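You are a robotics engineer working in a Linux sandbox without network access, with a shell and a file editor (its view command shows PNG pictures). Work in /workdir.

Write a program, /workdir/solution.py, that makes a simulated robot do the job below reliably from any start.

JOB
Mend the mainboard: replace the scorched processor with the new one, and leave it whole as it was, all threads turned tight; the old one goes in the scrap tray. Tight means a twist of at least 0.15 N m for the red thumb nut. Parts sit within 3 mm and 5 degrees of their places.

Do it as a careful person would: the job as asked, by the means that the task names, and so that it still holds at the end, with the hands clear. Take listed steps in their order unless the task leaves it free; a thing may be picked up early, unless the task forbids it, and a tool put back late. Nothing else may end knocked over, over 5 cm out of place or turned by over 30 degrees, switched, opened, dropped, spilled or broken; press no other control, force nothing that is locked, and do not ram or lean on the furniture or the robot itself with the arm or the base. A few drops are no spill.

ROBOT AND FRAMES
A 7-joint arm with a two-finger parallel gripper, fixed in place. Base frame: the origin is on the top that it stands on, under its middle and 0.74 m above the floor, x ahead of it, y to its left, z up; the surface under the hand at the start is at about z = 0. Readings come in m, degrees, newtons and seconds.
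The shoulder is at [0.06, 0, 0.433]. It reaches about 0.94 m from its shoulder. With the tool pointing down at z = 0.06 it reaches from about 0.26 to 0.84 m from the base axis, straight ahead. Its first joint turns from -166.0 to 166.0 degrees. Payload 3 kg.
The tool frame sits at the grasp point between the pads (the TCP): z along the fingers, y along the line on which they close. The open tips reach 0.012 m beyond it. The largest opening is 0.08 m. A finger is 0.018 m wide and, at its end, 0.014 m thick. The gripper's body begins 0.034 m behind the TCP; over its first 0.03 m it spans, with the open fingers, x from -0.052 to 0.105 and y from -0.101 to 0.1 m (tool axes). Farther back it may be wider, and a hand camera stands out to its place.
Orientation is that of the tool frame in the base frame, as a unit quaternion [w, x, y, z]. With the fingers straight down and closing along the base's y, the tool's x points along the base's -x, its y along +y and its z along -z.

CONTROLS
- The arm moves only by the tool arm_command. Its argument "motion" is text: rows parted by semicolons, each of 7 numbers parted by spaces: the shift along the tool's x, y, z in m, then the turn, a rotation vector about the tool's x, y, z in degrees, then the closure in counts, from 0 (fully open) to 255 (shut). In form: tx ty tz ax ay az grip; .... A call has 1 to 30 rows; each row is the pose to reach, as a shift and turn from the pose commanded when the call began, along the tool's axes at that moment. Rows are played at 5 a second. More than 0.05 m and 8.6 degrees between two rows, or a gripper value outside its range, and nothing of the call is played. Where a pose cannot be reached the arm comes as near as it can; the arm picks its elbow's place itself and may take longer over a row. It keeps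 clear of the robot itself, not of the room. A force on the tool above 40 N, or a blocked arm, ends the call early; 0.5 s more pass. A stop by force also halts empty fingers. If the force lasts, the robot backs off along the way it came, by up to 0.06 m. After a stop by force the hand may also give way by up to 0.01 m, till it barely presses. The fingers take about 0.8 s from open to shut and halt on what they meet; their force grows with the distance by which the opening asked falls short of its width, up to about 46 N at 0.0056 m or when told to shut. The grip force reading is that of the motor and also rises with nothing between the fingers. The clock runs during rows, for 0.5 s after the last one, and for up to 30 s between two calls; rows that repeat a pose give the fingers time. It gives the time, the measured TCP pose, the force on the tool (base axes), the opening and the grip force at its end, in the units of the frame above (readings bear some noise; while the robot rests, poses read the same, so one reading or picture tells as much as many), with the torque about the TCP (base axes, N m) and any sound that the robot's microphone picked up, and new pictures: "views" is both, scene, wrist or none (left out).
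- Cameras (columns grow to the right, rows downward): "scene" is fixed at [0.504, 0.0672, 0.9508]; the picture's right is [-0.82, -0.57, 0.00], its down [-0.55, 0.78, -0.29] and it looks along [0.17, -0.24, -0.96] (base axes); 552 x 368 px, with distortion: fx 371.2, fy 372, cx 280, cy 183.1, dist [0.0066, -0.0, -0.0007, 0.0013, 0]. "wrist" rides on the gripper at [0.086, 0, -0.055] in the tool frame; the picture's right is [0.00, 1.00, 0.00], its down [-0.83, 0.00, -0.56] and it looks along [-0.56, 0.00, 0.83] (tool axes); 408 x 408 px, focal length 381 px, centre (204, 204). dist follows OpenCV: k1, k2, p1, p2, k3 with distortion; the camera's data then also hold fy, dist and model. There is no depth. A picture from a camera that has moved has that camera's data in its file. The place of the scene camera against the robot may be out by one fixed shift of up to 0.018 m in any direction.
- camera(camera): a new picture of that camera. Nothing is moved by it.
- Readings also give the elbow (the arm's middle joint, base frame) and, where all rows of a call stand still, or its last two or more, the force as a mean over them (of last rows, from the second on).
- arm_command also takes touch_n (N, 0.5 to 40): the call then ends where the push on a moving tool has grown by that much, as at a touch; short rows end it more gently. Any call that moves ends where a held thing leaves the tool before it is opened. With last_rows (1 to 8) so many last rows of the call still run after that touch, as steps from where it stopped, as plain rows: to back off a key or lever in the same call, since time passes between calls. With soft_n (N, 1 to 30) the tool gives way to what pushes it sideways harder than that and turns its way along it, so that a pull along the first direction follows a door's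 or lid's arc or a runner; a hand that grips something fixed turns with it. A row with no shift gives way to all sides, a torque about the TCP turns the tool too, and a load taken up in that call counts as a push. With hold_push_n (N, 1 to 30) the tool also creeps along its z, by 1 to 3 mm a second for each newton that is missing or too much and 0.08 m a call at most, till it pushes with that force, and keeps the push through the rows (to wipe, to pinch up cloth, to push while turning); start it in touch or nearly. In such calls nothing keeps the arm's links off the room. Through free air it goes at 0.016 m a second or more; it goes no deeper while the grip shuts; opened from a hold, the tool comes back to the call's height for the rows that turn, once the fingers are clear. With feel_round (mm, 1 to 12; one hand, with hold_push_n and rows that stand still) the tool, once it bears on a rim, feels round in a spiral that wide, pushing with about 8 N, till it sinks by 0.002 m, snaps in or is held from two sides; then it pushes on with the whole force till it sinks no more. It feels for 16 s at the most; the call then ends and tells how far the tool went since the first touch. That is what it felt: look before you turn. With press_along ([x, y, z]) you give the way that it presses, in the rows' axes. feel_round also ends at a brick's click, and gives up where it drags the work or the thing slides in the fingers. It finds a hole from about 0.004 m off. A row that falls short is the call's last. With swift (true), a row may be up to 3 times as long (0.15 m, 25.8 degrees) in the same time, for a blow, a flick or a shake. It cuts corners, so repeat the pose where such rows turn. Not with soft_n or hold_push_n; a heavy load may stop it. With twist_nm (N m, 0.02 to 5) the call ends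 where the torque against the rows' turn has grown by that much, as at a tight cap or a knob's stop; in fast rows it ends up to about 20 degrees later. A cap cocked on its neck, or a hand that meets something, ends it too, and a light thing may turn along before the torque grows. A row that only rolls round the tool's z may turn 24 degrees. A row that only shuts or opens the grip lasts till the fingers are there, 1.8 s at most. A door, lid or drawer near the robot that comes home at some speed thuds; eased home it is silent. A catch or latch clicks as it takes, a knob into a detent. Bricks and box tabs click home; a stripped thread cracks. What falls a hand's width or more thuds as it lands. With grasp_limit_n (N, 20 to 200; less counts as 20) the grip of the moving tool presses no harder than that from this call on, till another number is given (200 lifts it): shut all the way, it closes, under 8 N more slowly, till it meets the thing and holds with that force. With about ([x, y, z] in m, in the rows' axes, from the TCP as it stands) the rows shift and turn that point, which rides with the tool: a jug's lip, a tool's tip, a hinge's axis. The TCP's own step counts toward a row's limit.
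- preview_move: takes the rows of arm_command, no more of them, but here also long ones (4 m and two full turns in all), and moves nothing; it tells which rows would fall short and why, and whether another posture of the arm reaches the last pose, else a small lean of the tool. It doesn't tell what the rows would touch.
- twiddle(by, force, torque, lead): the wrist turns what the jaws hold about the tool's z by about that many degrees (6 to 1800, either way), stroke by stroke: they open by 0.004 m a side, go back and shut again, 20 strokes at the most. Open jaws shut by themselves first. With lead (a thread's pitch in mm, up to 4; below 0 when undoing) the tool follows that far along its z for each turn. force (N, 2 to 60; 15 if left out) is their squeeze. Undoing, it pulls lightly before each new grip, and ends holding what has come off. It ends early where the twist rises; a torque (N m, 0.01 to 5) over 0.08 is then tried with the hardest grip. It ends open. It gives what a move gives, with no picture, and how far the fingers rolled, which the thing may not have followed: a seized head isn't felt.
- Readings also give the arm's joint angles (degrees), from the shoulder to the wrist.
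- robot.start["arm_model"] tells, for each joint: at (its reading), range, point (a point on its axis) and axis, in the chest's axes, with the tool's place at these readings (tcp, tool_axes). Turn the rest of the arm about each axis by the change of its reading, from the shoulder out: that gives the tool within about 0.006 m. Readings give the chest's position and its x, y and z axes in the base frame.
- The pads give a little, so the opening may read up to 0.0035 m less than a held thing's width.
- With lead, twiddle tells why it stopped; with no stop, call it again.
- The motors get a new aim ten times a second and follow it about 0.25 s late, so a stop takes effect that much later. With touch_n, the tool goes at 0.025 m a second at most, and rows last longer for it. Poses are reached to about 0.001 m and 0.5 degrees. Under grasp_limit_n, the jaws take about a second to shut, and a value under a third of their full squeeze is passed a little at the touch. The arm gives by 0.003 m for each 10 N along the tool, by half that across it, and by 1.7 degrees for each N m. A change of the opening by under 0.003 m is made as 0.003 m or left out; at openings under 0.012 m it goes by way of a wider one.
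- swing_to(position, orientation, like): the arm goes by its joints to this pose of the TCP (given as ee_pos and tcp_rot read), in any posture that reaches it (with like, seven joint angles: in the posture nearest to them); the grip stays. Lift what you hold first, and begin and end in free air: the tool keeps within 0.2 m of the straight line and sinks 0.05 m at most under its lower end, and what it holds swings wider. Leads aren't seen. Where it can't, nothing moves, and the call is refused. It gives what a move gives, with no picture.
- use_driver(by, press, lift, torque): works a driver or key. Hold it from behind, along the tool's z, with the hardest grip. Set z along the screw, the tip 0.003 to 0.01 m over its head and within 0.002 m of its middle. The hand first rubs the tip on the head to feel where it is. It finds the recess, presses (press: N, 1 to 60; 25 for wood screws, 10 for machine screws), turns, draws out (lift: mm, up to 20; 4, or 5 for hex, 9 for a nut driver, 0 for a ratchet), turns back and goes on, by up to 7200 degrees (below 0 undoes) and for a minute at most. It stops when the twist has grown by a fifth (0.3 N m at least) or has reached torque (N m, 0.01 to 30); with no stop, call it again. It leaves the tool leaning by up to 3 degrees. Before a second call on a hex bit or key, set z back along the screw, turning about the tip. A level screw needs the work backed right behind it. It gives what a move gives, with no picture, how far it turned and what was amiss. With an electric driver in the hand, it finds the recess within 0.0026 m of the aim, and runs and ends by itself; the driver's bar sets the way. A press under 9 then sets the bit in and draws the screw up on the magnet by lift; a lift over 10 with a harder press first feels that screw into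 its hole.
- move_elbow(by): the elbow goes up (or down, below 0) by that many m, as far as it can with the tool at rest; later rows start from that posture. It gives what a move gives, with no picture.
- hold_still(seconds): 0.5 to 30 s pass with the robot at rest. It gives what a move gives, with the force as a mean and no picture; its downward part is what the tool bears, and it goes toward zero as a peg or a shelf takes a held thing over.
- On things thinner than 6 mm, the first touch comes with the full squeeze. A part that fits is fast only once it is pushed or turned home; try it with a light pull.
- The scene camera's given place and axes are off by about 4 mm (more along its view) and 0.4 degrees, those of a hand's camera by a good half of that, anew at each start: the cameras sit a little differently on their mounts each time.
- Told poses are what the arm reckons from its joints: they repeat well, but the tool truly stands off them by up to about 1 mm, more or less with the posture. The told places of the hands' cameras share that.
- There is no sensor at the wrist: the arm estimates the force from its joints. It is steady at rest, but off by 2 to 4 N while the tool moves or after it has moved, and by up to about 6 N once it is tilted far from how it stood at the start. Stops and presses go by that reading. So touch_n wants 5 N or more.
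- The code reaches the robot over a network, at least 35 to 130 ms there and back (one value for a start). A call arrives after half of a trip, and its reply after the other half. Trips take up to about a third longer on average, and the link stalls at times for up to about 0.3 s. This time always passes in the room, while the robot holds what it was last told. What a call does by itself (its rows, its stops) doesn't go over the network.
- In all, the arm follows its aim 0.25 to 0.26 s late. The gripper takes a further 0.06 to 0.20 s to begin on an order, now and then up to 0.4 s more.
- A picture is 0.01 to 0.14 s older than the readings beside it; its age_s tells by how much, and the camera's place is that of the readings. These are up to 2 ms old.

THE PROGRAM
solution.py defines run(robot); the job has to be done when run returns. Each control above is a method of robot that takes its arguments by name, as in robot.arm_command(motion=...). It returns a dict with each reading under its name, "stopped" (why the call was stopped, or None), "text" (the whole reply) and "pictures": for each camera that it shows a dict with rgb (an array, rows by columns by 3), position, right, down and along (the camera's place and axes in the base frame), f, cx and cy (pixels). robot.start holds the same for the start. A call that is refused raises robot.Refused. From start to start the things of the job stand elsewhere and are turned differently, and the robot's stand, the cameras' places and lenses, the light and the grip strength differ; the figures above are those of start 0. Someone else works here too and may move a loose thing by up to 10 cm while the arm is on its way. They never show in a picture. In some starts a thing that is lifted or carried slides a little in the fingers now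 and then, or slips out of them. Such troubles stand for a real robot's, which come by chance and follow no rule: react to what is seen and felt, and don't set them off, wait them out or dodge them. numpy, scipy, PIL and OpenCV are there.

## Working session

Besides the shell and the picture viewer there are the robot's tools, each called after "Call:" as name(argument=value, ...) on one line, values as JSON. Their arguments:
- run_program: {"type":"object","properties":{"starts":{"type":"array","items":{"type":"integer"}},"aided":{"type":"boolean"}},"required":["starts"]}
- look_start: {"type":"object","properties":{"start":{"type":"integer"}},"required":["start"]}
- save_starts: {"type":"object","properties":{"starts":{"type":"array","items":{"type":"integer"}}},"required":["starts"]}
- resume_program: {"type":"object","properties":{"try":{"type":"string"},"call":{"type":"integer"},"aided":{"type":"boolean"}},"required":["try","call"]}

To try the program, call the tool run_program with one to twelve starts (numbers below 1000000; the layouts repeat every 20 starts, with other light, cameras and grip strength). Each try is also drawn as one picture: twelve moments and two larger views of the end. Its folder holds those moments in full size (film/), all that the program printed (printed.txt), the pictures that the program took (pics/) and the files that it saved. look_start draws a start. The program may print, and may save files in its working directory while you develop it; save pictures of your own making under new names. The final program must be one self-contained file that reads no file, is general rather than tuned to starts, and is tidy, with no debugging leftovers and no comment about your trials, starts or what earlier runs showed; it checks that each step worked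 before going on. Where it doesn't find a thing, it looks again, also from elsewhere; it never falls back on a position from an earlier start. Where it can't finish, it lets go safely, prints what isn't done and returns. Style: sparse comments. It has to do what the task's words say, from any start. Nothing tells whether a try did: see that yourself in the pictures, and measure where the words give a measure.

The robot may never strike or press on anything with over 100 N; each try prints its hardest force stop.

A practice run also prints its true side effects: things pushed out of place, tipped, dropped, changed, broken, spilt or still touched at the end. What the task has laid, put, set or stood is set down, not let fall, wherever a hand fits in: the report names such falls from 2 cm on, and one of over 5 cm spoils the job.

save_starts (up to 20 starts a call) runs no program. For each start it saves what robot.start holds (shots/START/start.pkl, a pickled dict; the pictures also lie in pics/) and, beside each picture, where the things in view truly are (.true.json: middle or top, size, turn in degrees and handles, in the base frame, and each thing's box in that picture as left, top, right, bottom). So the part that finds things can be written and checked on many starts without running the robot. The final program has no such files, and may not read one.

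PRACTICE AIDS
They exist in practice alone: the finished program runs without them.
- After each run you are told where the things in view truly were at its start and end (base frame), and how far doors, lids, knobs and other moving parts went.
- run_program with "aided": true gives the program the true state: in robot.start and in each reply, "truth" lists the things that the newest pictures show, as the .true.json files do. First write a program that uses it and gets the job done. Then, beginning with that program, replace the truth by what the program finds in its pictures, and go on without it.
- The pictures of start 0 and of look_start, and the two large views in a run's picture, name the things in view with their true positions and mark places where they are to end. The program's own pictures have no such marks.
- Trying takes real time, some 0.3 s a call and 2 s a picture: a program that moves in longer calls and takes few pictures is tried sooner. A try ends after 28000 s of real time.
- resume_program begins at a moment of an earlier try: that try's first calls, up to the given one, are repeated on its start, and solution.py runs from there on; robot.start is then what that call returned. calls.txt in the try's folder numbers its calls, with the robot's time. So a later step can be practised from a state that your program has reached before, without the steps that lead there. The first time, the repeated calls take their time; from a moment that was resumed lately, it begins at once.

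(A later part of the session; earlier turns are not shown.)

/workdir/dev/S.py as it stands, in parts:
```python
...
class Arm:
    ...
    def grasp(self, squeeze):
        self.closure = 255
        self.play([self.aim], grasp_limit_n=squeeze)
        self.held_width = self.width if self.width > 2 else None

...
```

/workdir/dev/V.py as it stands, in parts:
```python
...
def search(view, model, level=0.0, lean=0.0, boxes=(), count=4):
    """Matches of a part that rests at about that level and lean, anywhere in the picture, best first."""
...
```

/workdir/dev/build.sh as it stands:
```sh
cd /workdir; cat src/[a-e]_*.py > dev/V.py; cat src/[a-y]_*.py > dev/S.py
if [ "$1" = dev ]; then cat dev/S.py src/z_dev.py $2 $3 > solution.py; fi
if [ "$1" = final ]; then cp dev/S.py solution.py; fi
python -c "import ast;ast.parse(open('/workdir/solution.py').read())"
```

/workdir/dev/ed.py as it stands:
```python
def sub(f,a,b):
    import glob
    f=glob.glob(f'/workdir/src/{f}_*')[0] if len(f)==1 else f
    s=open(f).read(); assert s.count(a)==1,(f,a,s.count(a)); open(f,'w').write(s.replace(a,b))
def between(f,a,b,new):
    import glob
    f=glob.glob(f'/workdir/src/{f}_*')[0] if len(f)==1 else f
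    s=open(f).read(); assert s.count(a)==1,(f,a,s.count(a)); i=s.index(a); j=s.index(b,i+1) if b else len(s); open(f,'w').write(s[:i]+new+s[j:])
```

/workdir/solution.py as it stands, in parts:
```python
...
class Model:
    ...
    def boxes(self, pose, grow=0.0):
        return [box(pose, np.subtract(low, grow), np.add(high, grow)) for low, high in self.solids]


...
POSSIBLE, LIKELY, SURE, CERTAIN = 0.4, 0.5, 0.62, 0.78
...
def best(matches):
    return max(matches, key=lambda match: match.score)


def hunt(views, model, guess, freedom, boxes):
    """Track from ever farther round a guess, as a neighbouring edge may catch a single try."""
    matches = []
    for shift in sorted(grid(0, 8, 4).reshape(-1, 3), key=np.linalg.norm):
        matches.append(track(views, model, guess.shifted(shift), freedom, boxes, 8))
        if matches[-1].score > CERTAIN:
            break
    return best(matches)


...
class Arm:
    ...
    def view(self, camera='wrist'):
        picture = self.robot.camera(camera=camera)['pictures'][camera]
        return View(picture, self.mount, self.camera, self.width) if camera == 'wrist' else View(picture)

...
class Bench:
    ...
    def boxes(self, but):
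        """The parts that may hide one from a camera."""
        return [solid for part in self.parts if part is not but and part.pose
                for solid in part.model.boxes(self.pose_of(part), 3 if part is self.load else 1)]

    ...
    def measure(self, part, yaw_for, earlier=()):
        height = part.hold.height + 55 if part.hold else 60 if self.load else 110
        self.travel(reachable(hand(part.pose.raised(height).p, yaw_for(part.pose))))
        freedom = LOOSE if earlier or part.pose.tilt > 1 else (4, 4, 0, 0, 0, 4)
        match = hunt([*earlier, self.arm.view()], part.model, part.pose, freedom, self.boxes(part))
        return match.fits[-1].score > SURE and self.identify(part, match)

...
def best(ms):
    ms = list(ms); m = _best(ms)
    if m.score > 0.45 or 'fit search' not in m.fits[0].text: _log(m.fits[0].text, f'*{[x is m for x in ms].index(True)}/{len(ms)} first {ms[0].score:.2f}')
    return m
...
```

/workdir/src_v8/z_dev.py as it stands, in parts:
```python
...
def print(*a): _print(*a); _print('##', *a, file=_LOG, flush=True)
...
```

```bash
cd /workdir/dev && cat > tws.py <<'E'
import re,glob,sys,numpy as np
rows=[]
for run in sys.argv[1:]:
  for f in sorted(glob.glob(f'/workdir/runs/{run}*/log.txt')):
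    s=open(f).read(); s=s[max(0,s.find('Done: put the cooler back')):]
    last={};T=[];G=[];cur=None;pos=None;D=[];pre=None;wound=None
    for l in s.split('\n'):
        m=re.search(r"wring>grasp.*?\[\s*(\S+)\s+(\S+)\s+\S+\s*\].*Tz(\S+) w\S+/(\S+)",l)
        if m: pos=(float(m[1]),float(m[2])); cur=round(pos[0]/50); G.append(float(m[4])); pre=float(m[3])
        m=re.search(r'>> twist (\S+) \[\((\S+),',l)
        if m:
            y=float(m[2])
            if cur in last and abs((y-last[cur]+180)%360-180)<20: T.append(float(m[1]))
            last[cur]=y
    if T: rows.append((round(pos[0]/50)*50,round(pos[1]/50)*50,f[-20:-8],len(T),np.mean(T),np.std(T),np.mean(G)))
for r in sorted(rows): print('%d %d %s n%d mean %.3f sd %.3f grip %.1f'%r)
a=np.array([(r[4],r[6],r[3]) for r in rows]); print(np.average(a[:,0],weights=a[:,2]),a[:,0].std(),np.corrcoef(a[:,0],a[:,1])[0,1])
E
python tws.py 021 022 023 024 031
```

```text
500 -300 023_start203 n4 mean 0.260 sd 0.025 grip 43.0
500 -300 023_start208 n5 mean 0.272 sd 0.159 grip 45.0
500 -250 023_start206 n14 mean 0.134 sd 0.084 grip 40.9
550 -350 021_start116 n11 mean 0.170 sd 0.092 grip 43.0
550 -250 024_start210 n8 mean 0.195 sd 0.107 grip 42.0
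550 -250 024_start227 n6 mean 0.168 sd 0.048 grip 37.9
550 -250 031_start250 n8 mean 0.214 sd 0.081 grip 35.0
600 -350 031_start251 n23 mean 0.110 sd 0.111 grip 45.9
600 -300 021_start108 n4 mean 0.247 sd 0.050 grip 43.1
600 -300 021_start117 n7 mean 0.211 sd 0.063 grip 46.0
600 -300 024_start217 n8 mean 0.208 sd 0.117 grip 39.0
600 -300 031_start243 n8 mean 0.160 sd 0.073 grip 38.0
600 -300 031_start248 n9 mean 0.210 sd 0.078 grip 42.0
600 -250 021_start106 n8 mean 0.179 sd 0.081 grip 45.9
600 -250 021_start114 n15 mean 0.149 sd 0.078 grip 42.0
600 -250 023_start214 n9 mean 0.176 sd 0.069 grip 46.2
600 -250 024_start206 n8 mean 0.227 sd 0.089 grip 41.0
600 -250 031_start246 n8 mean 0.204 sd 0.086 grip 40.0
650 -350 021_start119 n9 mean 0.203 sd 0.086 grip 41.1
650 -350 024_start216 n4 mean 0.117 sd 0.080 grip 48.1
650 -300 021_start112 n9 mean 0.172 sd 0.105 grip 48.0
650 -300 024_start212 n9 mean 0.197 sd 0.103 grip 39.0
650 -250 021_start104 n9 mean 0.172 sd 0.104 grip 45.0
650 -250 021_start121 n6 mean 0.200 sd 0.061 grip 42.9
650 -250 023_start201 n12 mean 0.138 sd 0.097 grip 38.0
650 -250 023_start204 n6 mean 0.247 sd 0.062 grip 34.9
650 -250 023_start207 n6 mean 0.240 sd 0.042 grip 36.0
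650 -250 031_start241 n11 mean 0.195 sd 0.110 grip 44.1
650 -250 031_start244 n7 mean 0.233 sd 0.100 grip 39.9
650 -250 031_start247 n10 mean 0.155 sd 0.118 grip 45.9
700 -350 024_start211 n11 mean 0.185 sd 0.101 grip 43.9
700 -300 021_start118 n8 mean 0.291 sd 0.087 grip 36.1
700 -300 024_start218 n17 mean 0.161 sd 0.129 grip 39.9
700 -250 021_start113 n14 mean 0.166 sd 0.074 grip 48.0
700 -250 021_start115 n7 mean 0.237 sd 0.113 grip 40.9
700 -250 023_start200 n9 mean 0.198 sd 0.135 grip 43.9
700 -250 023_start202 n7 mean 0.236 sd 0.068 grip 37.1
700 -250 023_start205 n7 mean 0.220 sd 0.048 grip 38.2
700 -250 023_start209 n7 mean 0.163 sd 0.109 grip 43.1
700 -250 024_start213 n7 mean 0.280 sd 0.061 grip 36.0
700 -250 024_start215 n6 mean 0.248 sd 0.041 grip 40.9
700 -250 024_start222 n5 mean 0.230 sd 0.047 grip 37.0
700 -250 031_start240 n12 mean 0.133 sd 0.092 grip 41.0
700 -250 031_start242 n7 mean 0.234 sd 0.108 grip 39.9
700 -250 031_start245 n6 mean 0.302 sd 0.080 grip 44.0
700 -250 031_start249 n7 mean 0.219 sd 0.041 grip 42.9
750 -350 023_start219 n9 mean 0.196 sd 0.125 grip 46.0
750 -350 024_start239 n13 mean 0.143 sd 0.110 grip 45.1
0.18857142857142858 0.044712963082301965 -0.39117248270461435
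```

```bash
cd /workdir/dev && python - <<'E'
from ed import *
sub('e','''def hunt(views, model, guess, freedom, boxes):''','''def hunt(views, model, guess, freedom, boxes, enough=CERTAIN):''')
sub('e','''        if matches[-1].score > CERTAIN:
            break
    return best(matches)''','''        if matches[-1].score > enough:
            break
    return best(matches)''')
sub('h','''        match = hunt([*earlier, self.arm.view()], part.model, part.pose, freedom, self.boxes(part))
''','''        match = hunt([*earlier, self.arm.view()], part.model, part.pose, freedom, self.boxes(part),
                     SURE if self.load else CERTAIN)
''')
E
cd .. && sh dev/build.sh final && awk 'length>120' solution.py; wc -l solution.py; python -m pyflakes solution.py 2>&1 | head; grep -n "open(\|truth\|pickle\|json\|savez\|imwrite" solution.py; grep -n "print(" solution.py; cat src/a_*.py src/b_*.py src/f_*.py
```

```text
1608 solution.py
python3.13: No module named pyflakes
1580:                print('Mishap:', mishap)
1604:            print('Done:', steps.pop(0)[0])
1606:        print(f'Stopped: {reason}. Not done:', '; '.join(name for name, _ in steps))
"""Replace the scorched processor on the mainboard.

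The parts are known by their shapes. Their edges are fitted to the pictures before
every pick and every placement, and each step is checked by touch and by sight.
"""
from collections import namedtuple
from contextlib import suppress
from itertools import compress, groupby, product

import cv2
import numpy as np
from scipy.spatial.transform import Rotation

MM = 1e-3


# ---------------------------------------------------------------- geometry

def rot(axis, degrees):
    return Rotation.from_euler(axis, degrees, degrees=True).as_matrix()


def unit(v):
    v = np.asarray(v, float)
    return v / (np.linalg.norm(v, axis=-1, keepdims=True) + 1e-12)


def wrap(angle, period=360.0):
    return (angle + period / 2) % period - period / 2


class Pose:
    """A rigid frame; all lengths in this program are millimetres."""

    def __init__(self, p=(0, 0, 0), R=None):
        self.p = np.array(p, float)
        self.R = np.eye(3) if R is None else R

    def __matmul__(self, other):
        return Pose(self.p + self.R @ other.p, self.R @ other.R)

    def __call__(self, points):
        return np.asarray(points, float) @ self.R.T + self.p

    def inv(self):
        return Pose(-self.R.T @ self.p, self.R.T)

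    def nudged(self, step):
        return self @ Pose(step[:3], Rotation.from_rotvec(step[3:6], degrees=True).as_matrix())

    def step_to(self, other):
        rel = self.inv() @ other
        return np.r_[rel.p, Rotation.from_matrix(rel.R).as_rotvec(degrees=True)]

    def shifted(self, by):
        return Pose(self.p + by, self.R)

    def raised(self, by):
        return self.shifted((0, 0, by))

    def turned(self, degrees):
        return Pose(self.p, self.R @ rot('z', degrees))

    def at_height(self, z):
        return Pose([self.p[0], self.p[1], z], self.R)

    @property
    def yaw(self):
        return np.degrees(np.arctan2(-self.R[0, 1], self.R[1, 1]))

    @property
    def tilt(self):
        return np.degrees(np.arccos(np.clip(self.R[2, 2], -1, 1)))


def flat(p, yaw=0.0):
    return Pose(p, rot('z', yaw))


def hand(p, yaw=0.0, pitch=0.0):
    """Tool pose, fingers down; a positive pitch lifts the camera's side."""
    return Pose(p, rot('z', yaw) @ rot('y', 180 + pitch))


def bearing(p):
    return np.degrees(np.arctan2(p[1], p[0]))


def apart(a, b):
    return np.linalg.norm(np.subtract(a, b)[..., :2], axis=-1)


def excess(p, centre, radius):
    """By how much, and which way, a point lies outside a circle on the bench."""
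    return unit(np.subtract(p, centre) * [1, 1, 0]) * max(0, apart(p, centre) - radius)


def box(pose, low, high):
    return pose, np.array(low, float), np.array(high, float)


def straight(start, target, stride, turn=None):
    """Poses at even steps from just after start up to target."""
    turn = wrap(target.yaw - start.yaw) if turn is None else turn
    lean = Rotation.from_matrix((rot('z', turn) @ start.R).T @ target.R).as_rotvec(degrees=True)
    way = target.p - start.p
    count = int(max(np.linalg.norm(way) / stride, (abs(turn) + np.linalg.norm(lean)) / 8)) + 1
    return [Pose(start.p + k * way, rot('z', k * turn) @ start.R).nudged(np.r_[0, 0, 0, k * lean])
            for k in np.linspace(0, 1, count + 1)[1:]]


def lattice(low, high, spacing):
    axes = [np.linspace(a, b, int(np.ceil((b - a) / spacing)) + 1) for a, b in zip(low, high)]
    return np.stack(np.meshgrid(*axes), -1).reshape(-1, 3)


def skyline(boxes, points, margin):
    """The height of the tallest box under or near each point."""
    tops = np.zeros(points.shape[:-1])
    for pose, low, high in boxes:
        back = flat(pose.p * [1, 1, 0], pose.yaw).inv()
        corners, xy = back(pose(lattice(low, high, 1e3))), back(points)[..., :2]
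        over = (xy > corners[:, :2].min(0) - margin) & (xy < corners[:, :2].max(0) + margin)
        tops = np.maximum(tops, over.all(-1) * corners[:, 2].max())
    return tops


def hidden(eye, points, boxes):
    """Which points lie behind one of the boxes, seen from the eye."""
    out = np.zeros(len(points), bool)
    for pose, low, high in boxes:
        back = pose.inv()
        origin = back(eye)
        way = back(points) - origin
        way[np.abs(way) < 1e-9] = 1e-9
        a, b = (low - origin) / way, (high - origin) / way
        enter, leave = np.minimum(a, b).max(1), np.maximum(a, b).min(1)
        out |= (enter < leave) & (leave > 0) & (enter < 1 - 1.5 / np.linalg.norm(way, axis=1))
    return out


# ---------------------------------------------------------------- pictures

LIGHT, BLUE, RED, GREEN, GOLD, BLACK, ANY = range(7)
CHANNELS = np.array([[.33, .34, .33], [-.8, -.2, 1], [1, -.6, -.4], [-1.2, 1.4, -.2],
                     [.6, .4, -1], [0, -.3, -.9], [0, 0, 0]], np.float32)
HUES = {BLUE: (217, 20, 0.42), RED: (0, 13, 0.5), GREEN: (145, 45, 0.13), GOLD: (48, 15, 0.45)}


class View:
    def __init__(self, picture, mount=np.zeros(6), camera=None, width=None):
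        self.rgb = np.asarray(picture['rgb'], np.float32)
        self.smooth = cv2.GaussianBlur(self.rgb, (0, 0), 0.7)
        u, _, vt = np.linalg.svd(np.array([picture[k] for k in ('right', 'down', 'along')]).T)
        self.told = Pose(np.array(picture['position']) / MM, u @ vt)
        self.focal = np.array([picture['f'], picture.get('fy', picture['f'])])
        self.centre = np.array([picture['cx'], picture['cy']]) - 0.5
        self.dist = picture.get('dist')
        self.tool, self.fingers = None, []
        if camera:
            tool = self.tool = self.told @ camera.inv()
            gap = width / 2 - 2
            self.fingers = [box(tool, (-11, gap, -40), (11, gap + 19, 14)),
                            box(tool, (-11, -gap - 19, -40), (11, -gap, 14)),
                            box(tool, (-13, gap, -40), (13, gap + 32, -4)),
                            box(tool, (-13, -gap - 32, -40), (13, -gap, -4))]
        self.remount(mount)

    def remount(self, mount):
        self.eye = self.told.nudged(mount)

    def project(self, points):
        local = (np.asarray(points, float) - self.eye.p) @ self.eye.R
        xy = local[..., :2] / np.maximum(local[..., 2:], 1.0)
        if self.dist is not None:
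            k1, k2, p1, p2, k3 = self.dist
            x, y = xy[..., 0], xy[..., 1]
            r2 = np.minimum(x * x + y * y, 1.5)
            gain = 1 + r2 * (k1 + r2 * (k2 + r2 * k3))
            xy = np.stack([x * gain + 2 * p1 * x * y + p2 * (r2 + 2 * x * x),
                           y * gain + 2 * p2 * x * y + p1 * (r2 + 2 * y * y)], -1)
        return xy * self.focal + self.centre

    def sees(self, points, boxes=(), margin=4):
        uv = self.project(points)
        inside = ((uv > margin) & (uv < np.array(self.rgb.shape[1::-1]) - 1 - margin)).all(-1)
        behind = hidden(self.eye.p, np.reshape(points, (-1, 3)), list(boxes) + self.fingers)
        return inside & ~behind.reshape(inside.shape)

    def gap(self, point, other):
        """How far beside the line of sight to a point another one lies."""
        return np.linalg.norm(np.cross(other - self.eye.p, unit(point - self.eye.p)))

    def sample(self, uv, image=None):
        uv = np.clip(uv, -1e4, 1e4).astype(np.float32)
        return cv2.remap(self.smooth if image is None else image, uv[..., 0], uv[..., 1],
                         cv2.INTER_CUBIC if image is None else cv2.INTER_LINEAR,
                         borderMode=cv2.BORDER_REPLICATE)

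    def colours(self, points, image=None):
        return self.sample(self.project(points)[None], image)[0]

    def paint(self, channel):
        """Where the picture has a part's colour; for LIGHT, where it is ribbed like bare fins."""
        dimmest = self.smooth.min(2)
        white = np.median(self.smooth[dimmest >= np.percentile(dimmest, 75)], 0) + 1
        balanced = self.smooth * np.clip(white.mean() / white, 0.75, 1.35)
        hue, saturation, value = cv2.split(cv2.cvtColor(balanced, cv2.COLOR_RGB2HSV))
        if channel == LIGHT:
            grey = np.log(value + 20)
            ribs = (np.abs(grey - cv2.GaussianBlur(grey, (0, 0), 2)) > 0.04) & (saturation < 0.3)
            return np.float32(cv2.GaussianBlur(np.float32(ribs), (0, 0), 6) > 0.6)
        middle, spread, least = HUES[channel]
        return np.float32((np.abs(wrap(hue - middle)) < spread) & (saturation > least) & (value > 25))


def grid(centre, half, cell):
    steps = np.arange(-half, half + cell / 2, cell)
    x, y = np.meshgrid(steps, steps)
    return np.stack([x, y, 0 * x], -1) + centre


def disc(radius):
    return cv2.getStructuringElement(cv2.MORPH_ELLIPSE, (2 * radius + 1, 2 * radius + 1))


# ---------------------------------------------------------------- room on the bench

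REACH, FARTHEST = (330, 790), 835
WRIST, WRIST_MIDDLE, WRIST_PLAY = (0, 0, -260), 45, 140
HAND_BODY = [(-110, 57, -106, 106)]


def wrist_turn(p, yaw):
    """How far the wrist is from the middle of its range with the hand at this place and yaw."""
    return wrap(yaw - bearing(p) - WRIST_MIDDLE)


def handy_yaw(p, yaw):
    """This yaw, or the opposite one where the wrist has no room for it."""
    return yaw if abs(wrist_turn(p, yaw)) < WRIST_PLAY - 15 else yaw + 180


def reachable(tool):
    return tool.shifted(-excess(tool(WRIST), 0, FARTHEST - 15))


def underside(opening):
    """Points under the fingers and the body of the hand, in the tool's frame."""
    fingers = [(x, side * (opening / 2 + y), z) for x in (-9, -3, 3, 9) for side in (-1, 1)
               for y, z in ((0, 12), (7, 12), (14, 12), (20, 0), (26, -15))]
    return np.vstack([fingers, lattice((-52, -101, -34), (105, 101, -34), 14)])


def covered(pose, rectangles, points):
    x, y, _ = np.moveaxis(pose.inv()(points), -1, 0)
    return np.any([(x > x0) & (x < x1) & (y > y0) & (y < y1) for x0, x1, y0, y1 in rectangles], 0)


def opened(mask, radius):
    return cv2.morphologyEx(np.uint8(mask), cv2.MORPH_OPEN, disc(radius))


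class Ground:
    """A map of the bare bench round the board, and of where the hand should not hang low."""

    CELL = 3.0

    def __init__(self, view, board):
        self.centre, self.points, self.claims = board.p, grid(board.p, 360, self.CELL), {}
        off_board = np.abs(board.inv()(self.points) - BOARD.middle)[..., :2].max(-1) - 75
        plain, self.free = self.surfaces(view, off_board)
        bench = opened(self.free | (off_board < 10), 12)
        cv2.fillConvexPoly(bench, cv2.convexHull(cv2.findNonZero(bench)), 1)
        seen = view.sees(self.points)
        clutter = cv2.dilate(opened(seen & ~plain & (bench == 0), 6), disc(4))
        risk = np.select([clutter > 0, seen], [1, 0.1], 0.25)
        self.hazard = self.inset(1 - cv2.erode(bench, disc(4))) * np.float32(risk)

    def inset(self, mask):
        return cv2.distanceTransform(np.uint8(mask), cv2.DIST_L2, 5) * self.CELL

    def surfaces(self, view, off_board):
        """Wide plain areas, and those of them that are the bench top."""
        image = np.log(cv2.GaussianBlur(view.rgb, (0, 0), 1.2) + 10)
        colour = view.sample(view.project(self.points), image)
        rough = cv2.morphologyEx(colour.mean(2), cv2.MORPH_GRADIENT, disc(1))
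        plain = view.sees(self.points) & (off_board > 0) & (rough < 0.14)
        border = plain & (off_board < 50)
        if not border.any():
            return plain, border
        colour -= np.median(colour[border], 0)
        alike = plain & (np.ptp(colour, axis=2) < 0.12) & (np.abs(colour.mean(2) + 0.1) < 0.35)
        count, regions = cv2.connectedComponents(opened(alike, 7), connectivity=4)
        touching = np.bincount(regions[border], minlength=count) > 40
        return opened(plain, 7) > 0, touching[regions] & (regions > 0)

    def danger(self, points):
        cells = np.clip((points - self.points[0, 0]) // self.CELL, 0, len(self.points) - 1).astype(int)
        return self.hazard[cells[:, 1], cells[:, 0]].max()

    def claim(self, part, pose):
        self.claims[part] = covered(pose, np.add(part.hold.footprint, (-5, 5, -15, 15)), self.points)

    def give_up(self, part):
        self.free &= ~self.claims.pop(part, np.False_)

    def spot(self, part, near, tall, skew):
        """The best place for a part and the fingers round it, with the hand off the tall points.

        The hand brings the part at the place's yaw plus the skew, and fetches it without.
        """
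        taken = np.any([claim for other, claim in self.claims.items() if other is not part], 0)
        room, reach = self.inset(self.free & ~taken), apart(self.points, 0)
        local = grid(0, 156, self.CELL)
        record, found = -np.inf, None
        for turn in range(-180, 180, 15):
            pose = flat((0, 0, 0), near.yaw + turn)
            gap = cv2.erode(room, np.uint8(covered(pose, part.hold.footprint, local)))
            body = covered(pose, HAND_BODY, local) | covered(pose.turned(skew), HAND_BODY, local)
            hazard = cv2.dilate(self.hazard, np.uint8(body))
            fine = (gap > 0) & (reach > REACH[0]) & (reach < REACH[1])
            for yaw in (pose.yaw, pose.yaw + skew):
                fine &= np.abs(wrist_turn(np.moveaxis(self.points, -1, 0), yaw)) < WRIST_PLAY
            for point in tall:
                fine &= ~covered(pose, np.add(HAND_BODY, (-12, 12, -12, 12)), point - self.points)
            merit = np.minimum(gap, 20) - hazard - 0.04 * apart(self.points, near.p) - 0.02 * abs(turn)
            merit[~fine] = -np.inf
            if merit.max() > record:
                record, found = merit.max(), pose.shifted(self.points.reshape(-1, 3)[merit.argmax()])
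        return found
```

Call:
run_program(starts=[312,313,314,315,316,317,318,319,320,321,322,323])

```text
start 312: the program ran to its end; ended at 1314 s after 398 calls; force stops 0; side effects: none; picture: runs/032_start312/film.png
truly, at the start (base frame, m): processor middle [0.675, -0.135, 0.018], turned 180.0 degrees; finned cooler middle [0.58, -0.303, 0.04], turned -180.0 degrees; red thumb nut middle [0.63, -0.303, 0.051], turned -180.0 degrees; red thumb nut middle [0.53, -0.303, 0.051], turned -180.0 degrees; scrap tray top [0.545, -0.142, 0.004], turned -165.0 degrees; dimmer cover middle [0.247, -0.395, 0.041], turned 180.0 degrees; cartridge fuse middle [0.32, -0.213, 0.011], turned -180.0 degrees; ring choke middle [0.25, -0.225, 0.007], turned -180.0 degrees; fuse rest middle [0.32, -0.19, 0.005], turned 180.0 degrees; cartridge fuse middle [0.32, -0.169, 0.011], turned -180.0 degrees; orange relay middle [0.185, -0.277, 0.014], turned 180.0 degrees; triac module middle [0.185, -0.225, 0.017], turned 180.0 degrees; ring choke middle [0.25, -0.165, 0.007], turned -180.0 degrees; triac module middle [0.185, -0.165, 0.017], turned 180.0 degrees; mainboard middle [0.58, -0.295, 0.02], turned -180.0 degrees; scrap tray middle [0.545, -0.142, 0.011], turned -165.0 degrees
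truly, at the end (base frame, m): finned cooler middle [0.581, -0.307, 0.04], turned 178.0 degrees; red thumb nut middle [0.63, -0.309, 0.051], turned -51.0 degrees; red thumb nut middle [0.53, -0.306, 0.05], turned -46.0 degrees; scorched processor middle [0.544, -0.142, 0.007], turned -164.0 degrees; scrap tray top [0.543, -0.142, 0.004], turned -165.0 degrees; mainboard middle [0.58, -0.299, 0.02], turned 178.0 degrees; scrap tray middle [0.543, -0.142, 0.011], turned -165.0 degrees; chip stand middle [0.675, -0.135, 0.008], turned 180.0 degrees; orange fuse carton middle [0.785, -0.3, 0.009], turned -90.0 degrees; leaflet middle [0.61, -0.589, 0.133], turned 180.0 degrees; white triac carton middle [0.785, -0.17, 0.009], turned -90.0 degrees; cartridge fuse middle [0.32, -0.213, 0.011], turned -180.0 degrees; fuse rest middle [0.32, -0.19, 0.005], turned 180.0 degrees; cartridge fuse middle [0.32, -0.169, 0.011], turned -180.0 degrees; blue mailer right inner wall middle [0.879, -0.209, 0.002], turned to 0.0 degrees (shut 90.0, open 0.0); dimmer cover middle [0.247, -0.395, 0.041], turned 180.0 degrees
truly, parts that move: blue mailer right inner wall turns from 90 (shut) to 0 (open) degrees: 0 at the start, 0 to 0 on the way, 0 at the end; blue mailer right wall top turns from 90 (shut) to 0 (open) degrees: 0 at the start, 0 to 0 on the way, 0 at the end; blue mailer right back ear turns from 90 (shut) to 0 (open) degrees: 0 at the start, 0 to 0 on the way, 0 at the end; blue mailer right outer wall turns from 90 (shut) to 0 (open) degrees: -0 at the start, -0 to -0 on the way, -0 at the end; blue mailer right lid wing turns from 90 (shut) to 0 (open) degrees: 0 at the start, 0 to 0 on the way, 0 at the end; blue mailer right front ear turns from 90 (shut) to 0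 (open) degrees: -0 at the start, -0 to -0 on the way, -0 at the end
Done: find the mainboard
Done: take off the first nut
Done: take off the second nut
Done: lift off the cooler
Done: put the scorched processor in the scrap tray
Done: seat the new processor
Done: put the cooler back
Done: screw on the first nut
Done: screw on the second nut
Done: tighten both nuts
Done: look the work over

start 313: the program ran to its end; ended at 1172 s after 336 calls; force stops 0; side effects: none; picture: runs/032_start313/film.png
truly, at the start (base frame, m): processor middle [0.725, -0.085, 0.018], turned 180.0 degrees; finned cooler middle [0.63, -0.253, 0.04], turned -180.0 degrees; red thumb nut middle [0.68, -0.253, 0.051], turned -180.0 degrees; red thumb nut middle [0.58, -0.253, 0.051], turned -180.0 degrees; scrap tray top [0.617, -0.084, 0.004], turned 53.0 degrees; cartridge fuse middle [0.37, -0.119, 0.011], turned -180.0 degrees; cartridge fuse middle [0.37, -0.163, 0.011], turned -180.0 degrees; fuse rest middle [0.37, -0.14, 0.005], turned 180.0 degrees; ring choke middle [0.3, -0.175, 0.007], turned -180.0 degrees; scrap tray middle [0.617, -0.084, 0.011], turned 53.0 degrees; mainboard middle [0.63, -0.245, 0.02], turned -180.0 degrees; dimmer cover middle [0.297, -0.345, 0.041], turned 180.0 degrees; chip stand middle [0.725, -0.085, 0.008], turned 180.0 degrees
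truly, at the end (base frame, m): finned cooler middle [0.63, -0.25, 0.04], turned 180.0 degrees; red thumb nut middle [0.679, -0.251, 0.051], turned -19.0 degrees; red thumb nut middle [0.579, -0.249, 0.05], turned -43.0 degrees; scorched processor middle [0.618, -0.085, 0.007], turned -126.0 degrees; scrap tray top [0.617, -0.085, 0.004], turned 53.0 degrees; mainboard middle [0.629, -0.242, 0.02], turned 179.0 degrees; scrap tray middle [0.617, -0.085, 0.011], turned 53.0 degrees; chip stand middle [0.725, -0.085, 0.008], turned 180.0 degrees; orange fuse carton middle [0.835, -0.25, 0.009], turned -90.0 degrees; leaflet middle [0.66, -0.539, 0.133], turned 180.0 degrees; white triac carton middle [0.835, -0.12, 0.009], turned -90.0 degrees; fuse rest middle [0.37, -0.14, 0.005], turned 180.0 degrees; blue mailer right inner wall middle [0.929, -0.159, 0.002], turned to 0.0 degrees (shut 90.0, open 0.0); dimmer cover middle [0.297, -0.345, 0.041], turned 180.0 degrees; blue mailer right wall top middle [0.962, -0.159, 0.002], turned to 0.0 degrees (shut 90.0, open 0.0)
truly, parts that move: blue mailer right inner wall turns from 90 (shut) to 0 (open) degrees: 0 at the start, 0 to 0 on the way, 0 at the end; blue mailer right wall top turns from 90 (shut) to 0 (open) degrees: 0 at the start, 0 to 0 on the way, 0 at the end; blue mailer right lid wing turns from 90 (shut) to 0 (open) degrees: 0 at the start, 0 to 0 on the way, 0 at the end; blue mailer right back ear turns from 90 (shut) to 0 (open) degrees: 0 at the start, 0 to 0 on the way, 0 at the end; blue mailer right outer wall turns from 90 (shut) to 0 (open) degrees: -0 at the start, -0 to -0 on the way, -0 at the end; blue mailer back wall turns from 90 (shut) to 0 (open) degrees: -0 at the start, -0 to -0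 on the way, -0 at the end; blue mailer right front ear turns from 90 (shut) to 0 (open) degrees: -0 at the start, -0 to -0 on the way, -0 at the end
Done: find the mainboard
Done: take off the first nut
Done: take off the second nut
Done: lift off the cooler
Done: put the scorched processor in the scrap tray
Done: seat the new processor
Done: put the cooler back
Done: screw on the first nut
Done: screw on the second nut
Done: tighten both nuts
Done: look the work over

start 314: the program ran to its end; ended at 1199 s after 323 calls; force stops 0; side effects: none; picture: runs/032_start314/film.png
truly, at the start (base frame, m): processor middle [0.625, -0.085, 0.018], turned 180.0 degrees; finned cooler middle [0.53, -0.253, 0.04], turned -180.0 degrees; red thumb nut middle [0.58, -0.253, 0.051], turned -180.0 degrees; red thumb nut middle [0.48, -0.253, 0.051], turned -180.0 degrees; scrap tray top [0.371, -0.26, 0.004], turned -21.0 degrees; chip stand middle [0.625, -0.085, 0.008], turned 180.0 degrees; cartridge fuse middle [0.27, -0.119, 0.011], turned -180.0 degrees; fuse rest middle [0.27, -0.14, 0.005], turned 180.0 degrees; cartridge fuse middle [0.27, -0.163, 0.011], turned -180.0 degrees; mainboard middle [0.53, -0.245, 0.02], turned -180.0 degrees; scrap tray middle [0.371, -0.26, 0.011], turned -21.0 degrees; ring choke middle [0.2, -0.115, 0.007], turned -180.0 degrees
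truly, at the end (base frame, m): finned cooler middle [0.529, -0.25, 0.04], turned 179.0 degrees; red thumb nut middle [0.578, -0.251, 0.051], turned 11.0 degrees; red thumb nut middle [0.478, -0.249, 0.05], turned -45.0 degrees; scorched processor middle [0.372, -0.26, 0.007], turned -22.0 degrees; scrap tray top [0.372, -0.26, 0.004], turned -22.0 degrees; mainboard middle [0.528, -0.242, 0.02], turned 179.0 degrees; scrap tray middle [0.372, -0.26, 0.011], turned -22.0 degrees; chip stand middle [0.625, -0.085, 0.008], turned 180.0 degrees; orange fuse carton middle [0.735, -0.25, 0.009], turned -90.0 degrees; leaflet middle [0.56, -0.539, 0.133], turned 180.0 degrees; white triac carton middle [0.735, -0.12, 0.009], turned -90.0 degrees; blue mailer right inner wall middle [0.829, -0.159, 0.002], turned to 0.0 degrees (shut 90.0, open 0.0); dimmer cover middle [0.197, -0.345, 0.041], turned 180.0 degrees; blue mailer right wall top middle [0.862, -0.159, 0.002], turned to 0.0 degrees (shut 90.0, open 0.0)
truly, parts that move: blue mailer right inner wall turns from 90 (shut) to 0 (open) degrees: 0 at the start, 0 to 0 on the way, 0 at the end; blue mailer right wall top turns from 90 (shut) to 0 (open) degrees: 0 at the start, 0 to 0 on the way, 0 at the end; blue mailer right back ear turns from 90 (shut) to 0 (open) degrees: 0 at the start, 0 to 0 on the way, 0 at the end; blue mailer right outer wall turns from 90 (shut) to 0 (open) degrees: -0 at the start, -0 to -0 on the way, -0 at the end; blue mailer right front ear turns from 90 (shut) to 0 (open) degrees: -0 at the start, -0 to -0 on the way, -0 at the end; blue mailer right lid wing turns from 90 (shut) to 0 (open) degrees: 0 at the start, 0 to 0 on the way, 0 at the end
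Done: find the mainboard
Done: take off the first nut
Done: take off the second nut
Done: lift off the cooler
Done: put the scorched processor in the scrap tray
Done: seat the new processor
Done: put the cooler back
Done: screw on the first nut
Done: screw on the second nut
Done: tighten both nuts
Done: look the work over

start 315: the program ran to its end; ended at 1220 s after 356 calls; force stops 0; side effects: none; picture: runs/032_start315/film.png
truly, at the start (base frame, m): processor middle [0.725, -0.085, 0.018], turned 180.0 degrees; finned cooler middle [0.63, -0.253, 0.04], turned -180.0 degrees; red thumb nut middle [0.68, -0.253, 0.051], turned -180.0 degrees; red thumb nut middle [0.58, -0.253, 0.051], turned -180.0 degrees; scrap tray top [0.621, -0.087, 0.004], turned -174.0 degrees; cartridge fuse middle [0.37, -0.119, 0.011], turned -180.0 degrees; scrap tray middle [0.621, -0.087, 0.011], turned -174.0 degrees; fuse rest middle [0.37, -0.14, 0.005], turned 180.0 degrees; cartridge fuse middle [0.37, -0.163, 0.011], turned -180.0 degrees; ring choke middle [0.3, -0.115, 0.007], turned -180.0 degrees; chip stand middle [0.725, -0.085, 0.008], turned 180.0 degrees; ring choke middle [0.3, -0.175, 0.007], turned -180.0 degrees; triac module middle [0.235, -0.115, 0.017], turned 180.0 degrees; mainboard middle [0.63, -0.245, 0.02], turned -180.0 degrees; triac module middle [0.235, -0.175, 0.017], turned 180.0 degrees
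truly, at the end (base frame, m): finned cooler middle [0.629, -0.252, 0.04], turned 179.0 degrees; red thumb nut middle [0.678, -0.252, 0.051], turned 59.0 degrees; red thumb nut middle [0.578, -0.251, 0.05], turned -60.0 degrees; scorched processor middle [0.622, -0.086, 0.007], turned -174.0 degrees; scrap tray top [0.623, -0.087, 0.004], turned -174.0 degrees; mainboard middle [0.628, -0.243, 0.02], turned 179.0 degrees; scrap tray middle [0.623, -0.087, 0.011], turned -174.0 degrees; chip stand middle [0.725, -0.085, 0.008], turned 180.0 degrees; orange fuse carton middle [0.835, -0.25, 0.009], turned -90.0 degrees; leaflet middle [0.66, -0.539, 0.133], turned 180.0 degrees; white triac carton middle [0.835, -0.12, 0.009], turned -90.0 degrees; blue mailer right inner wall middle [0.929, -0.159, 0.002], turned to 0.0 degrees (shut 90.0, open 0.0); dimmer cover middle [0.297, -0.345, 0.041], turned 180.0 degrees; ring choke middle [0.3, -0.175, 0.007], turned -180.0 degrees; blue mailer right wall top middle [0.962, -0.159, 0.002], turned to 0.0 degrees (shut 90.0, open 0.0)
truly, parts that move: blue mailer right inner wall turns from 90 (shut) to 0 (open) degrees: 0 at the start, 0 to 0 on the way, 0 at the end; blue mailer right wall top turns from 90 (shut) to 0 (open) degrees: 0 at the start, 0 to 0 on the way, 0 at the end; blue mailer right lid wing turns from 90 (shut) to 0 (open) degrees: 0 at the start, 0 to 0 on the way, 0 at the end; blue mailer right back ear turns from 90 (shut) to 0 (open) degrees: 0 at the start, 0 to 0 on the way, 0 at the end; blue mailer right outer wall turns from 90 (shut) to 0 (open) degrees: -0 at the start, -0 to -0 on the way, -0 at the end; blue mailer right front ear turns from 90 (shut) to 0 (open) degrees: -0 at the start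, -0 to -0 on the way, -0 at the end
Done: find the mainboard
Done: take off the first nut
Mishap: the part slipped out of the fingers
Done: take off the second nut
Done: lift off the cooler
Done: put the scorched processor in the scrap tray
Done: seat the new processor
Done: put the cooler back
Done: screw on the first nut
Done: screw on the second nut
Done: tighten both nuts
Done: look the work over

start 316: the program ran to its end; ended at 1364 s after 433 calls; force stops 0; side effects: none; picture: runs/032_start316/film.png
truly, at the start (base frame, m): processor middle [0.675, -0.185, 0.018], turned 180.0 degrees; finned cooler middle [0.58, -0.353, 0.04], turned -180.0 degrees; red thumb nut middle [0.63, -0.353, 0.051], turned -180.0 degrees; red thumb nut middle [0.53, -0.353, 0.051], turned -180.0 degrees; scrap tray top [0.543, -0.187, 0.004], turned -123.0 degrees; cartridge fuse middle [0.32, -0.263, 0.011], turned -180.0 degrees; dimmer cover middle [0.247, -0.445, 0.041], turned 180.0 degrees; cartridge fuse middle [0.32, -0.219, 0.011], turned -180.0 degrees; fuse rest middle [0.32, -0.24, 0.005], turned 180.0 degrees; ring choke middle [0.25, -0.275, 0.007], turned -180.0 degrees; ring choke middle [0.25, -0.215, 0.007], turned -180.0 degrees; orange relay middle [0.185, -0.327, 0.014], turned 180.0 degrees; triac module middle [0.185, -0.275, 0.017], turned 180.0 degrees; triac module middle [0.185, -0.215, 0.017], turned 180.0 degrees; mainboard middle [0.58, -0.345, 0.02], turned -180.0 degrees; scrap tray middle [0.543, -0.187, 0.011], turned -123.0 degrees
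truly, at the end (base frame, m): finned cooler middle [0.577, -0.354, 0.04], turned 176.0 degrees; red thumb nut middle [0.628, -0.357, 0.051], turned 138.0 degrees; red thumb nut middle [0.529, -0.351, 0.05], turned -85.0 degrees; scorched processor middle [0.542, -0.184, 0.007], turned 55.0 degrees; scrap tray top [0.542, -0.185, 0.004], turned -125.0 degrees; mainboard middle [0.579, -0.346, 0.02], turned 177.0 degrees; scrap tray middle [0.542, -0.185, 0.011], turned -125.0 degrees; chip stand middle [0.675, -0.185, 0.008], turned 180.0 degrees; orange fuse carton middle [0.785, -0.35, 0.009], turned -90.0 degrees; leaflet middle [0.61, -0.639, 0.133], turned 180.0 degrees; white triac carton middle [0.785, -0.22, 0.009], turned -90.0 degrees; cartridge fuse middle [0.32, -0.263, 0.011], turned -180.0 degrees; fuse rest middle [0.32, -0.24, 0.005], turned 180.0 degrees; cartridge fuse middle [0.32, -0.219, 0.011], turned -180.0 degrees; blue mailer right inner wall middle [0.879, -0.259, 0.002], turned to 0.0 degrees (shut 90.0, open 0.0); dimmer cover middle [0.247, -0.445, 0.041], turned 180.0 degrees
truly, parts that move: blue mailer right inner wall turns from 90 (shut) to 0 (open) degrees: 0 at the start, 0 to 0 on the way, 0 at the end; blue mailer right lid wing turns from 90 (shut) to 0 (open) degrees: 0 at the start, 0 to 0 on the way, 0 at the end; blue mailer right back ear turns from 90 (shut) to 0 (open) degrees: 0 at the start, 0 to 0 on the way, 0 at the end; blue mailer right wall top turns from 90 (shut) to 0 (open) degrees: 0 at the start, 0 to 0 on the way, 0 at the end; blue mailer right outer wall turns from 90 (shut) to 0 (open) degrees: -0 at the start, -0 to -0 on the way, -0 at the end; blue mailer right front ear turns from 90 (shut) to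 0 (open) degrees: -0 at the start, -0 to -0 on the way, -0 at the end
Done: find the mainboard
Done: take off the first nut
Done: take off the second nut
Done: lift off the cooler
Mishap: the part slipped out of the fingers
Done: put the scorched processor in the scrap tray
Done: seat the new processor
Done: put the cooler back
Mishap: the part slipped out of the fingers
Done: screw on the first nut
Done: screw on the second nut
Done: tighten both nuts
Done: look the work over

start 317: the program ran to its end; ended at 1230 s after 345 calls; force stops 0; side effects: none; picture: runs/032_start317/film.png
truly, at the start (base frame, m): processor middle [0.725, -0.135, 0.018], turned 180.0 degrees; finned cooler middle [0.63, -0.303, 0.04], turned -180.0 degrees; red thumb nut middle [0.68, -0.303, 0.051], turned -180.0 degrees; red thumb nut middle [0.58, -0.303, 0.051], turned -180.0 degrees; scrap tray top [0.591, -0.126, 0.004], turned 121.0 degrees; dimmer cover middle [0.297, -0.395, 0.041], turned 180.0 degrees; leaflet middle [0.065, -0.589, 0.133], turned 180.0 degrees; cross screwdriver middle [0.065, -0.45, 0.015], turned -180.0 degrees; orange relay middle [0.235, -0.277, 0.014], turned 180.0 degrees; screw rack middle [0.065, -0.397, 0.006], turned 180.0 degrees; triac module middle [0.235, -0.225, 0.017], turned 180.0 degrees; dimmer chassis middle [0.065, -0.256, 0.029], turned 180.0 degrees; ring choke middle [0.3, -0.225, 0.007], turned -180.0 degrees; triac module middle [0.235, -0.165, 0.017], turned 180.0 degrees; cartridge fuse middle [0.37, -0.213, 0.011], turned -180.0 degrees; ring choke middle [0.3, -0.165, 0.007], turned -180.0 degrees
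truly, at the end (base frame, m): finned cooler middle [0.63, -0.306, 0.04], turned 180.0 degrees; red thumb nut middle [0.68, -0.307, 0.051], turned 155.0 degrees; red thumb nut middle [0.58, -0.306, 0.05], turned -70.0 degrees; scorched processor middle [0.591, -0.126, 0.007], turned -59.0 degrees; scrap tray top [0.591, -0.125, 0.004], turned 121.0 degrees; mainboard middle [0.63, -0.298, 0.02], turned 179.0 degrees; scrap tray middle [0.591, -0.125, 0.011], turned 121.0 degrees; chip stand middle [0.725, -0.135, 0.008], turned -180.0 degrees; orange fuse carton middle [0.835, -0.3, 0.009], turned -90.0 degrees; leaflet middle [0.66, -0.589, 0.133], turned 180.0 degrees; white triac carton middle [0.835, -0.17, 0.009], turned -90.0 degrees; blue mailer right inner wall middle [0.929, -0.209, 0.002], turned to 0.0 degrees (shut 90.0, open 0.0); dimmer cover middle [0.297, -0.395, 0.041], turned 180.0 degrees; blue mailer right wall top middle [0.962, -0.209, 0.002], turned to 0.0 degrees (shut 90.0, open 0.0); blue mailer right back ear middle [1.005, -0.295, 0.002], turned to 0.0 degrees (shut 90.0, open 0.0)
truly, parts that move: blue mailer right inner wall turns from 90 (shut) to 0 (open) degrees: 0 at the start, 0 to 0 on the way, 0 at the end; blue mailer right lid wing turns from 90 (shut) to 0 (open) degrees: 0 at the start, 0 to 0 on the way, 0 at the end; blue mailer right wall top turns from 90 (shut) to 0 (open) degrees: 0 at the start, 0 to 0 on the way, 0 at the end; blue mailer right back ear turns from 90 (shut) to 0 (open) degrees: 0 at the start, 0 to 0 on the way, 0 at the end; blue mailer right outer wall turns from 90 (shut) to 0 (open) degrees: -0 at the start, -0 to -0 on the way, -0 at the end; blue mailer right front ear turns from 90 (shut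) to 0 (open) degrees: -0 at the start, -0 to -0 on the way, -0 at the end
Done: find the mainboard
Done: take off the first nut
Done: take off the second nut
Done: lift off the cooler
Done: put the scorched processor in the scrap tray
Done: seat the new processor
Done: put the cooler back
Done: screw on the first nut
Done: screw on the second nut
Done: tighten both nuts
Done: look the work over

start 318: the program ran to its end; ended at 1197 s after 328 calls; force stops 0; side effects: none; picture: runs/032_start318/film.png
truly, at the start (base frame, m): processor middle [0.725, -0.135, 0.018], turned 180.0 degrees; finned cooler middle [0.63, -0.303, 0.04], turned -180.0 degrees; red thumb nut middle [0.68, -0.303, 0.051], turned -180.0 degrees; red thumb nut middle [0.58, -0.303, 0.051], turned -180.0 degrees; scorched processor middle [0.63, -0.303, 0.024], turned 180.0 degrees; scrap tray top [0.605, -0.143, 0.004], turned 27.0 degrees; dimmer cover middle [0.297, -0.395, 0.041], turned 180.0 degrees; orange relay middle [0.235, -0.277, 0.014], turned 180.0 degrees; triac module middle [0.235, -0.225, 0.017], turned 180.0 degrees; ring choke middle [0.3, -0.225, 0.007], turned -180.0 degrees; triac module middle [0.235, -0.165, 0.017], turned 180.0 degrees; cartridge fuse middle [0.37, -0.213, 0.011], turned -180.0 degrees; screw rack middle [0.065, -0.397, 0.006], turned 180.0 degrees; ring choke middle [0.3, -0.165, 0.007], turned -180.0 degrees; dimmer chassis middle [0.065, -0.256, 0.029], turned 180.0 degrees; fuse rest middle [0.37, -0.19, 0.005], turned 180.0 degrees
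truly, at the end (base frame, m): finned cooler middle [0.627, -0.3, 0.04], turned 179.0 degrees; red thumb nut middle [0.678, -0.301, 0.051], turned 153.0 degrees; red thumb nut middle [0.578, -0.3, 0.05], turned -70.0 degrees; scorched processor middle [0.605, -0.144, 0.007], turned -153.0 degrees; scrap tray top [0.605, -0.143, 0.004], turned 27.0 degrees; mainboard middle [0.628, -0.293, 0.02], turned 179.0 degrees; scrap tray middle [0.605, -0.143, 0.011], turned 27.0 degrees; chip stand middle [0.725, -0.135, 0.008], turned -180.0 degrees; orange fuse carton middle [0.835, -0.3, 0.009], turned -90.0 degrees; leaflet middle [0.66, -0.589, 0.133], turned 180.0 degrees; white triac carton middle [0.835, -0.17, 0.009], turned -90.0 degrees; cartridge fuse middle [0.37, -0.213, 0.011], turned -180.0 degrees; fuse rest middle [0.37, -0.19, 0.005], turned 180.0 degrees; cartridge fuse middle [0.37, -0.169, 0.011], turned -180.0 degrees; blue mailer right inner wall middle [0.929, -0.209, 0.002], turned to 0.0 degrees (shut 90.0, open 0.0); dimmer cover middle [0.297, -0.395, 0.041], turned 180.0 degrees
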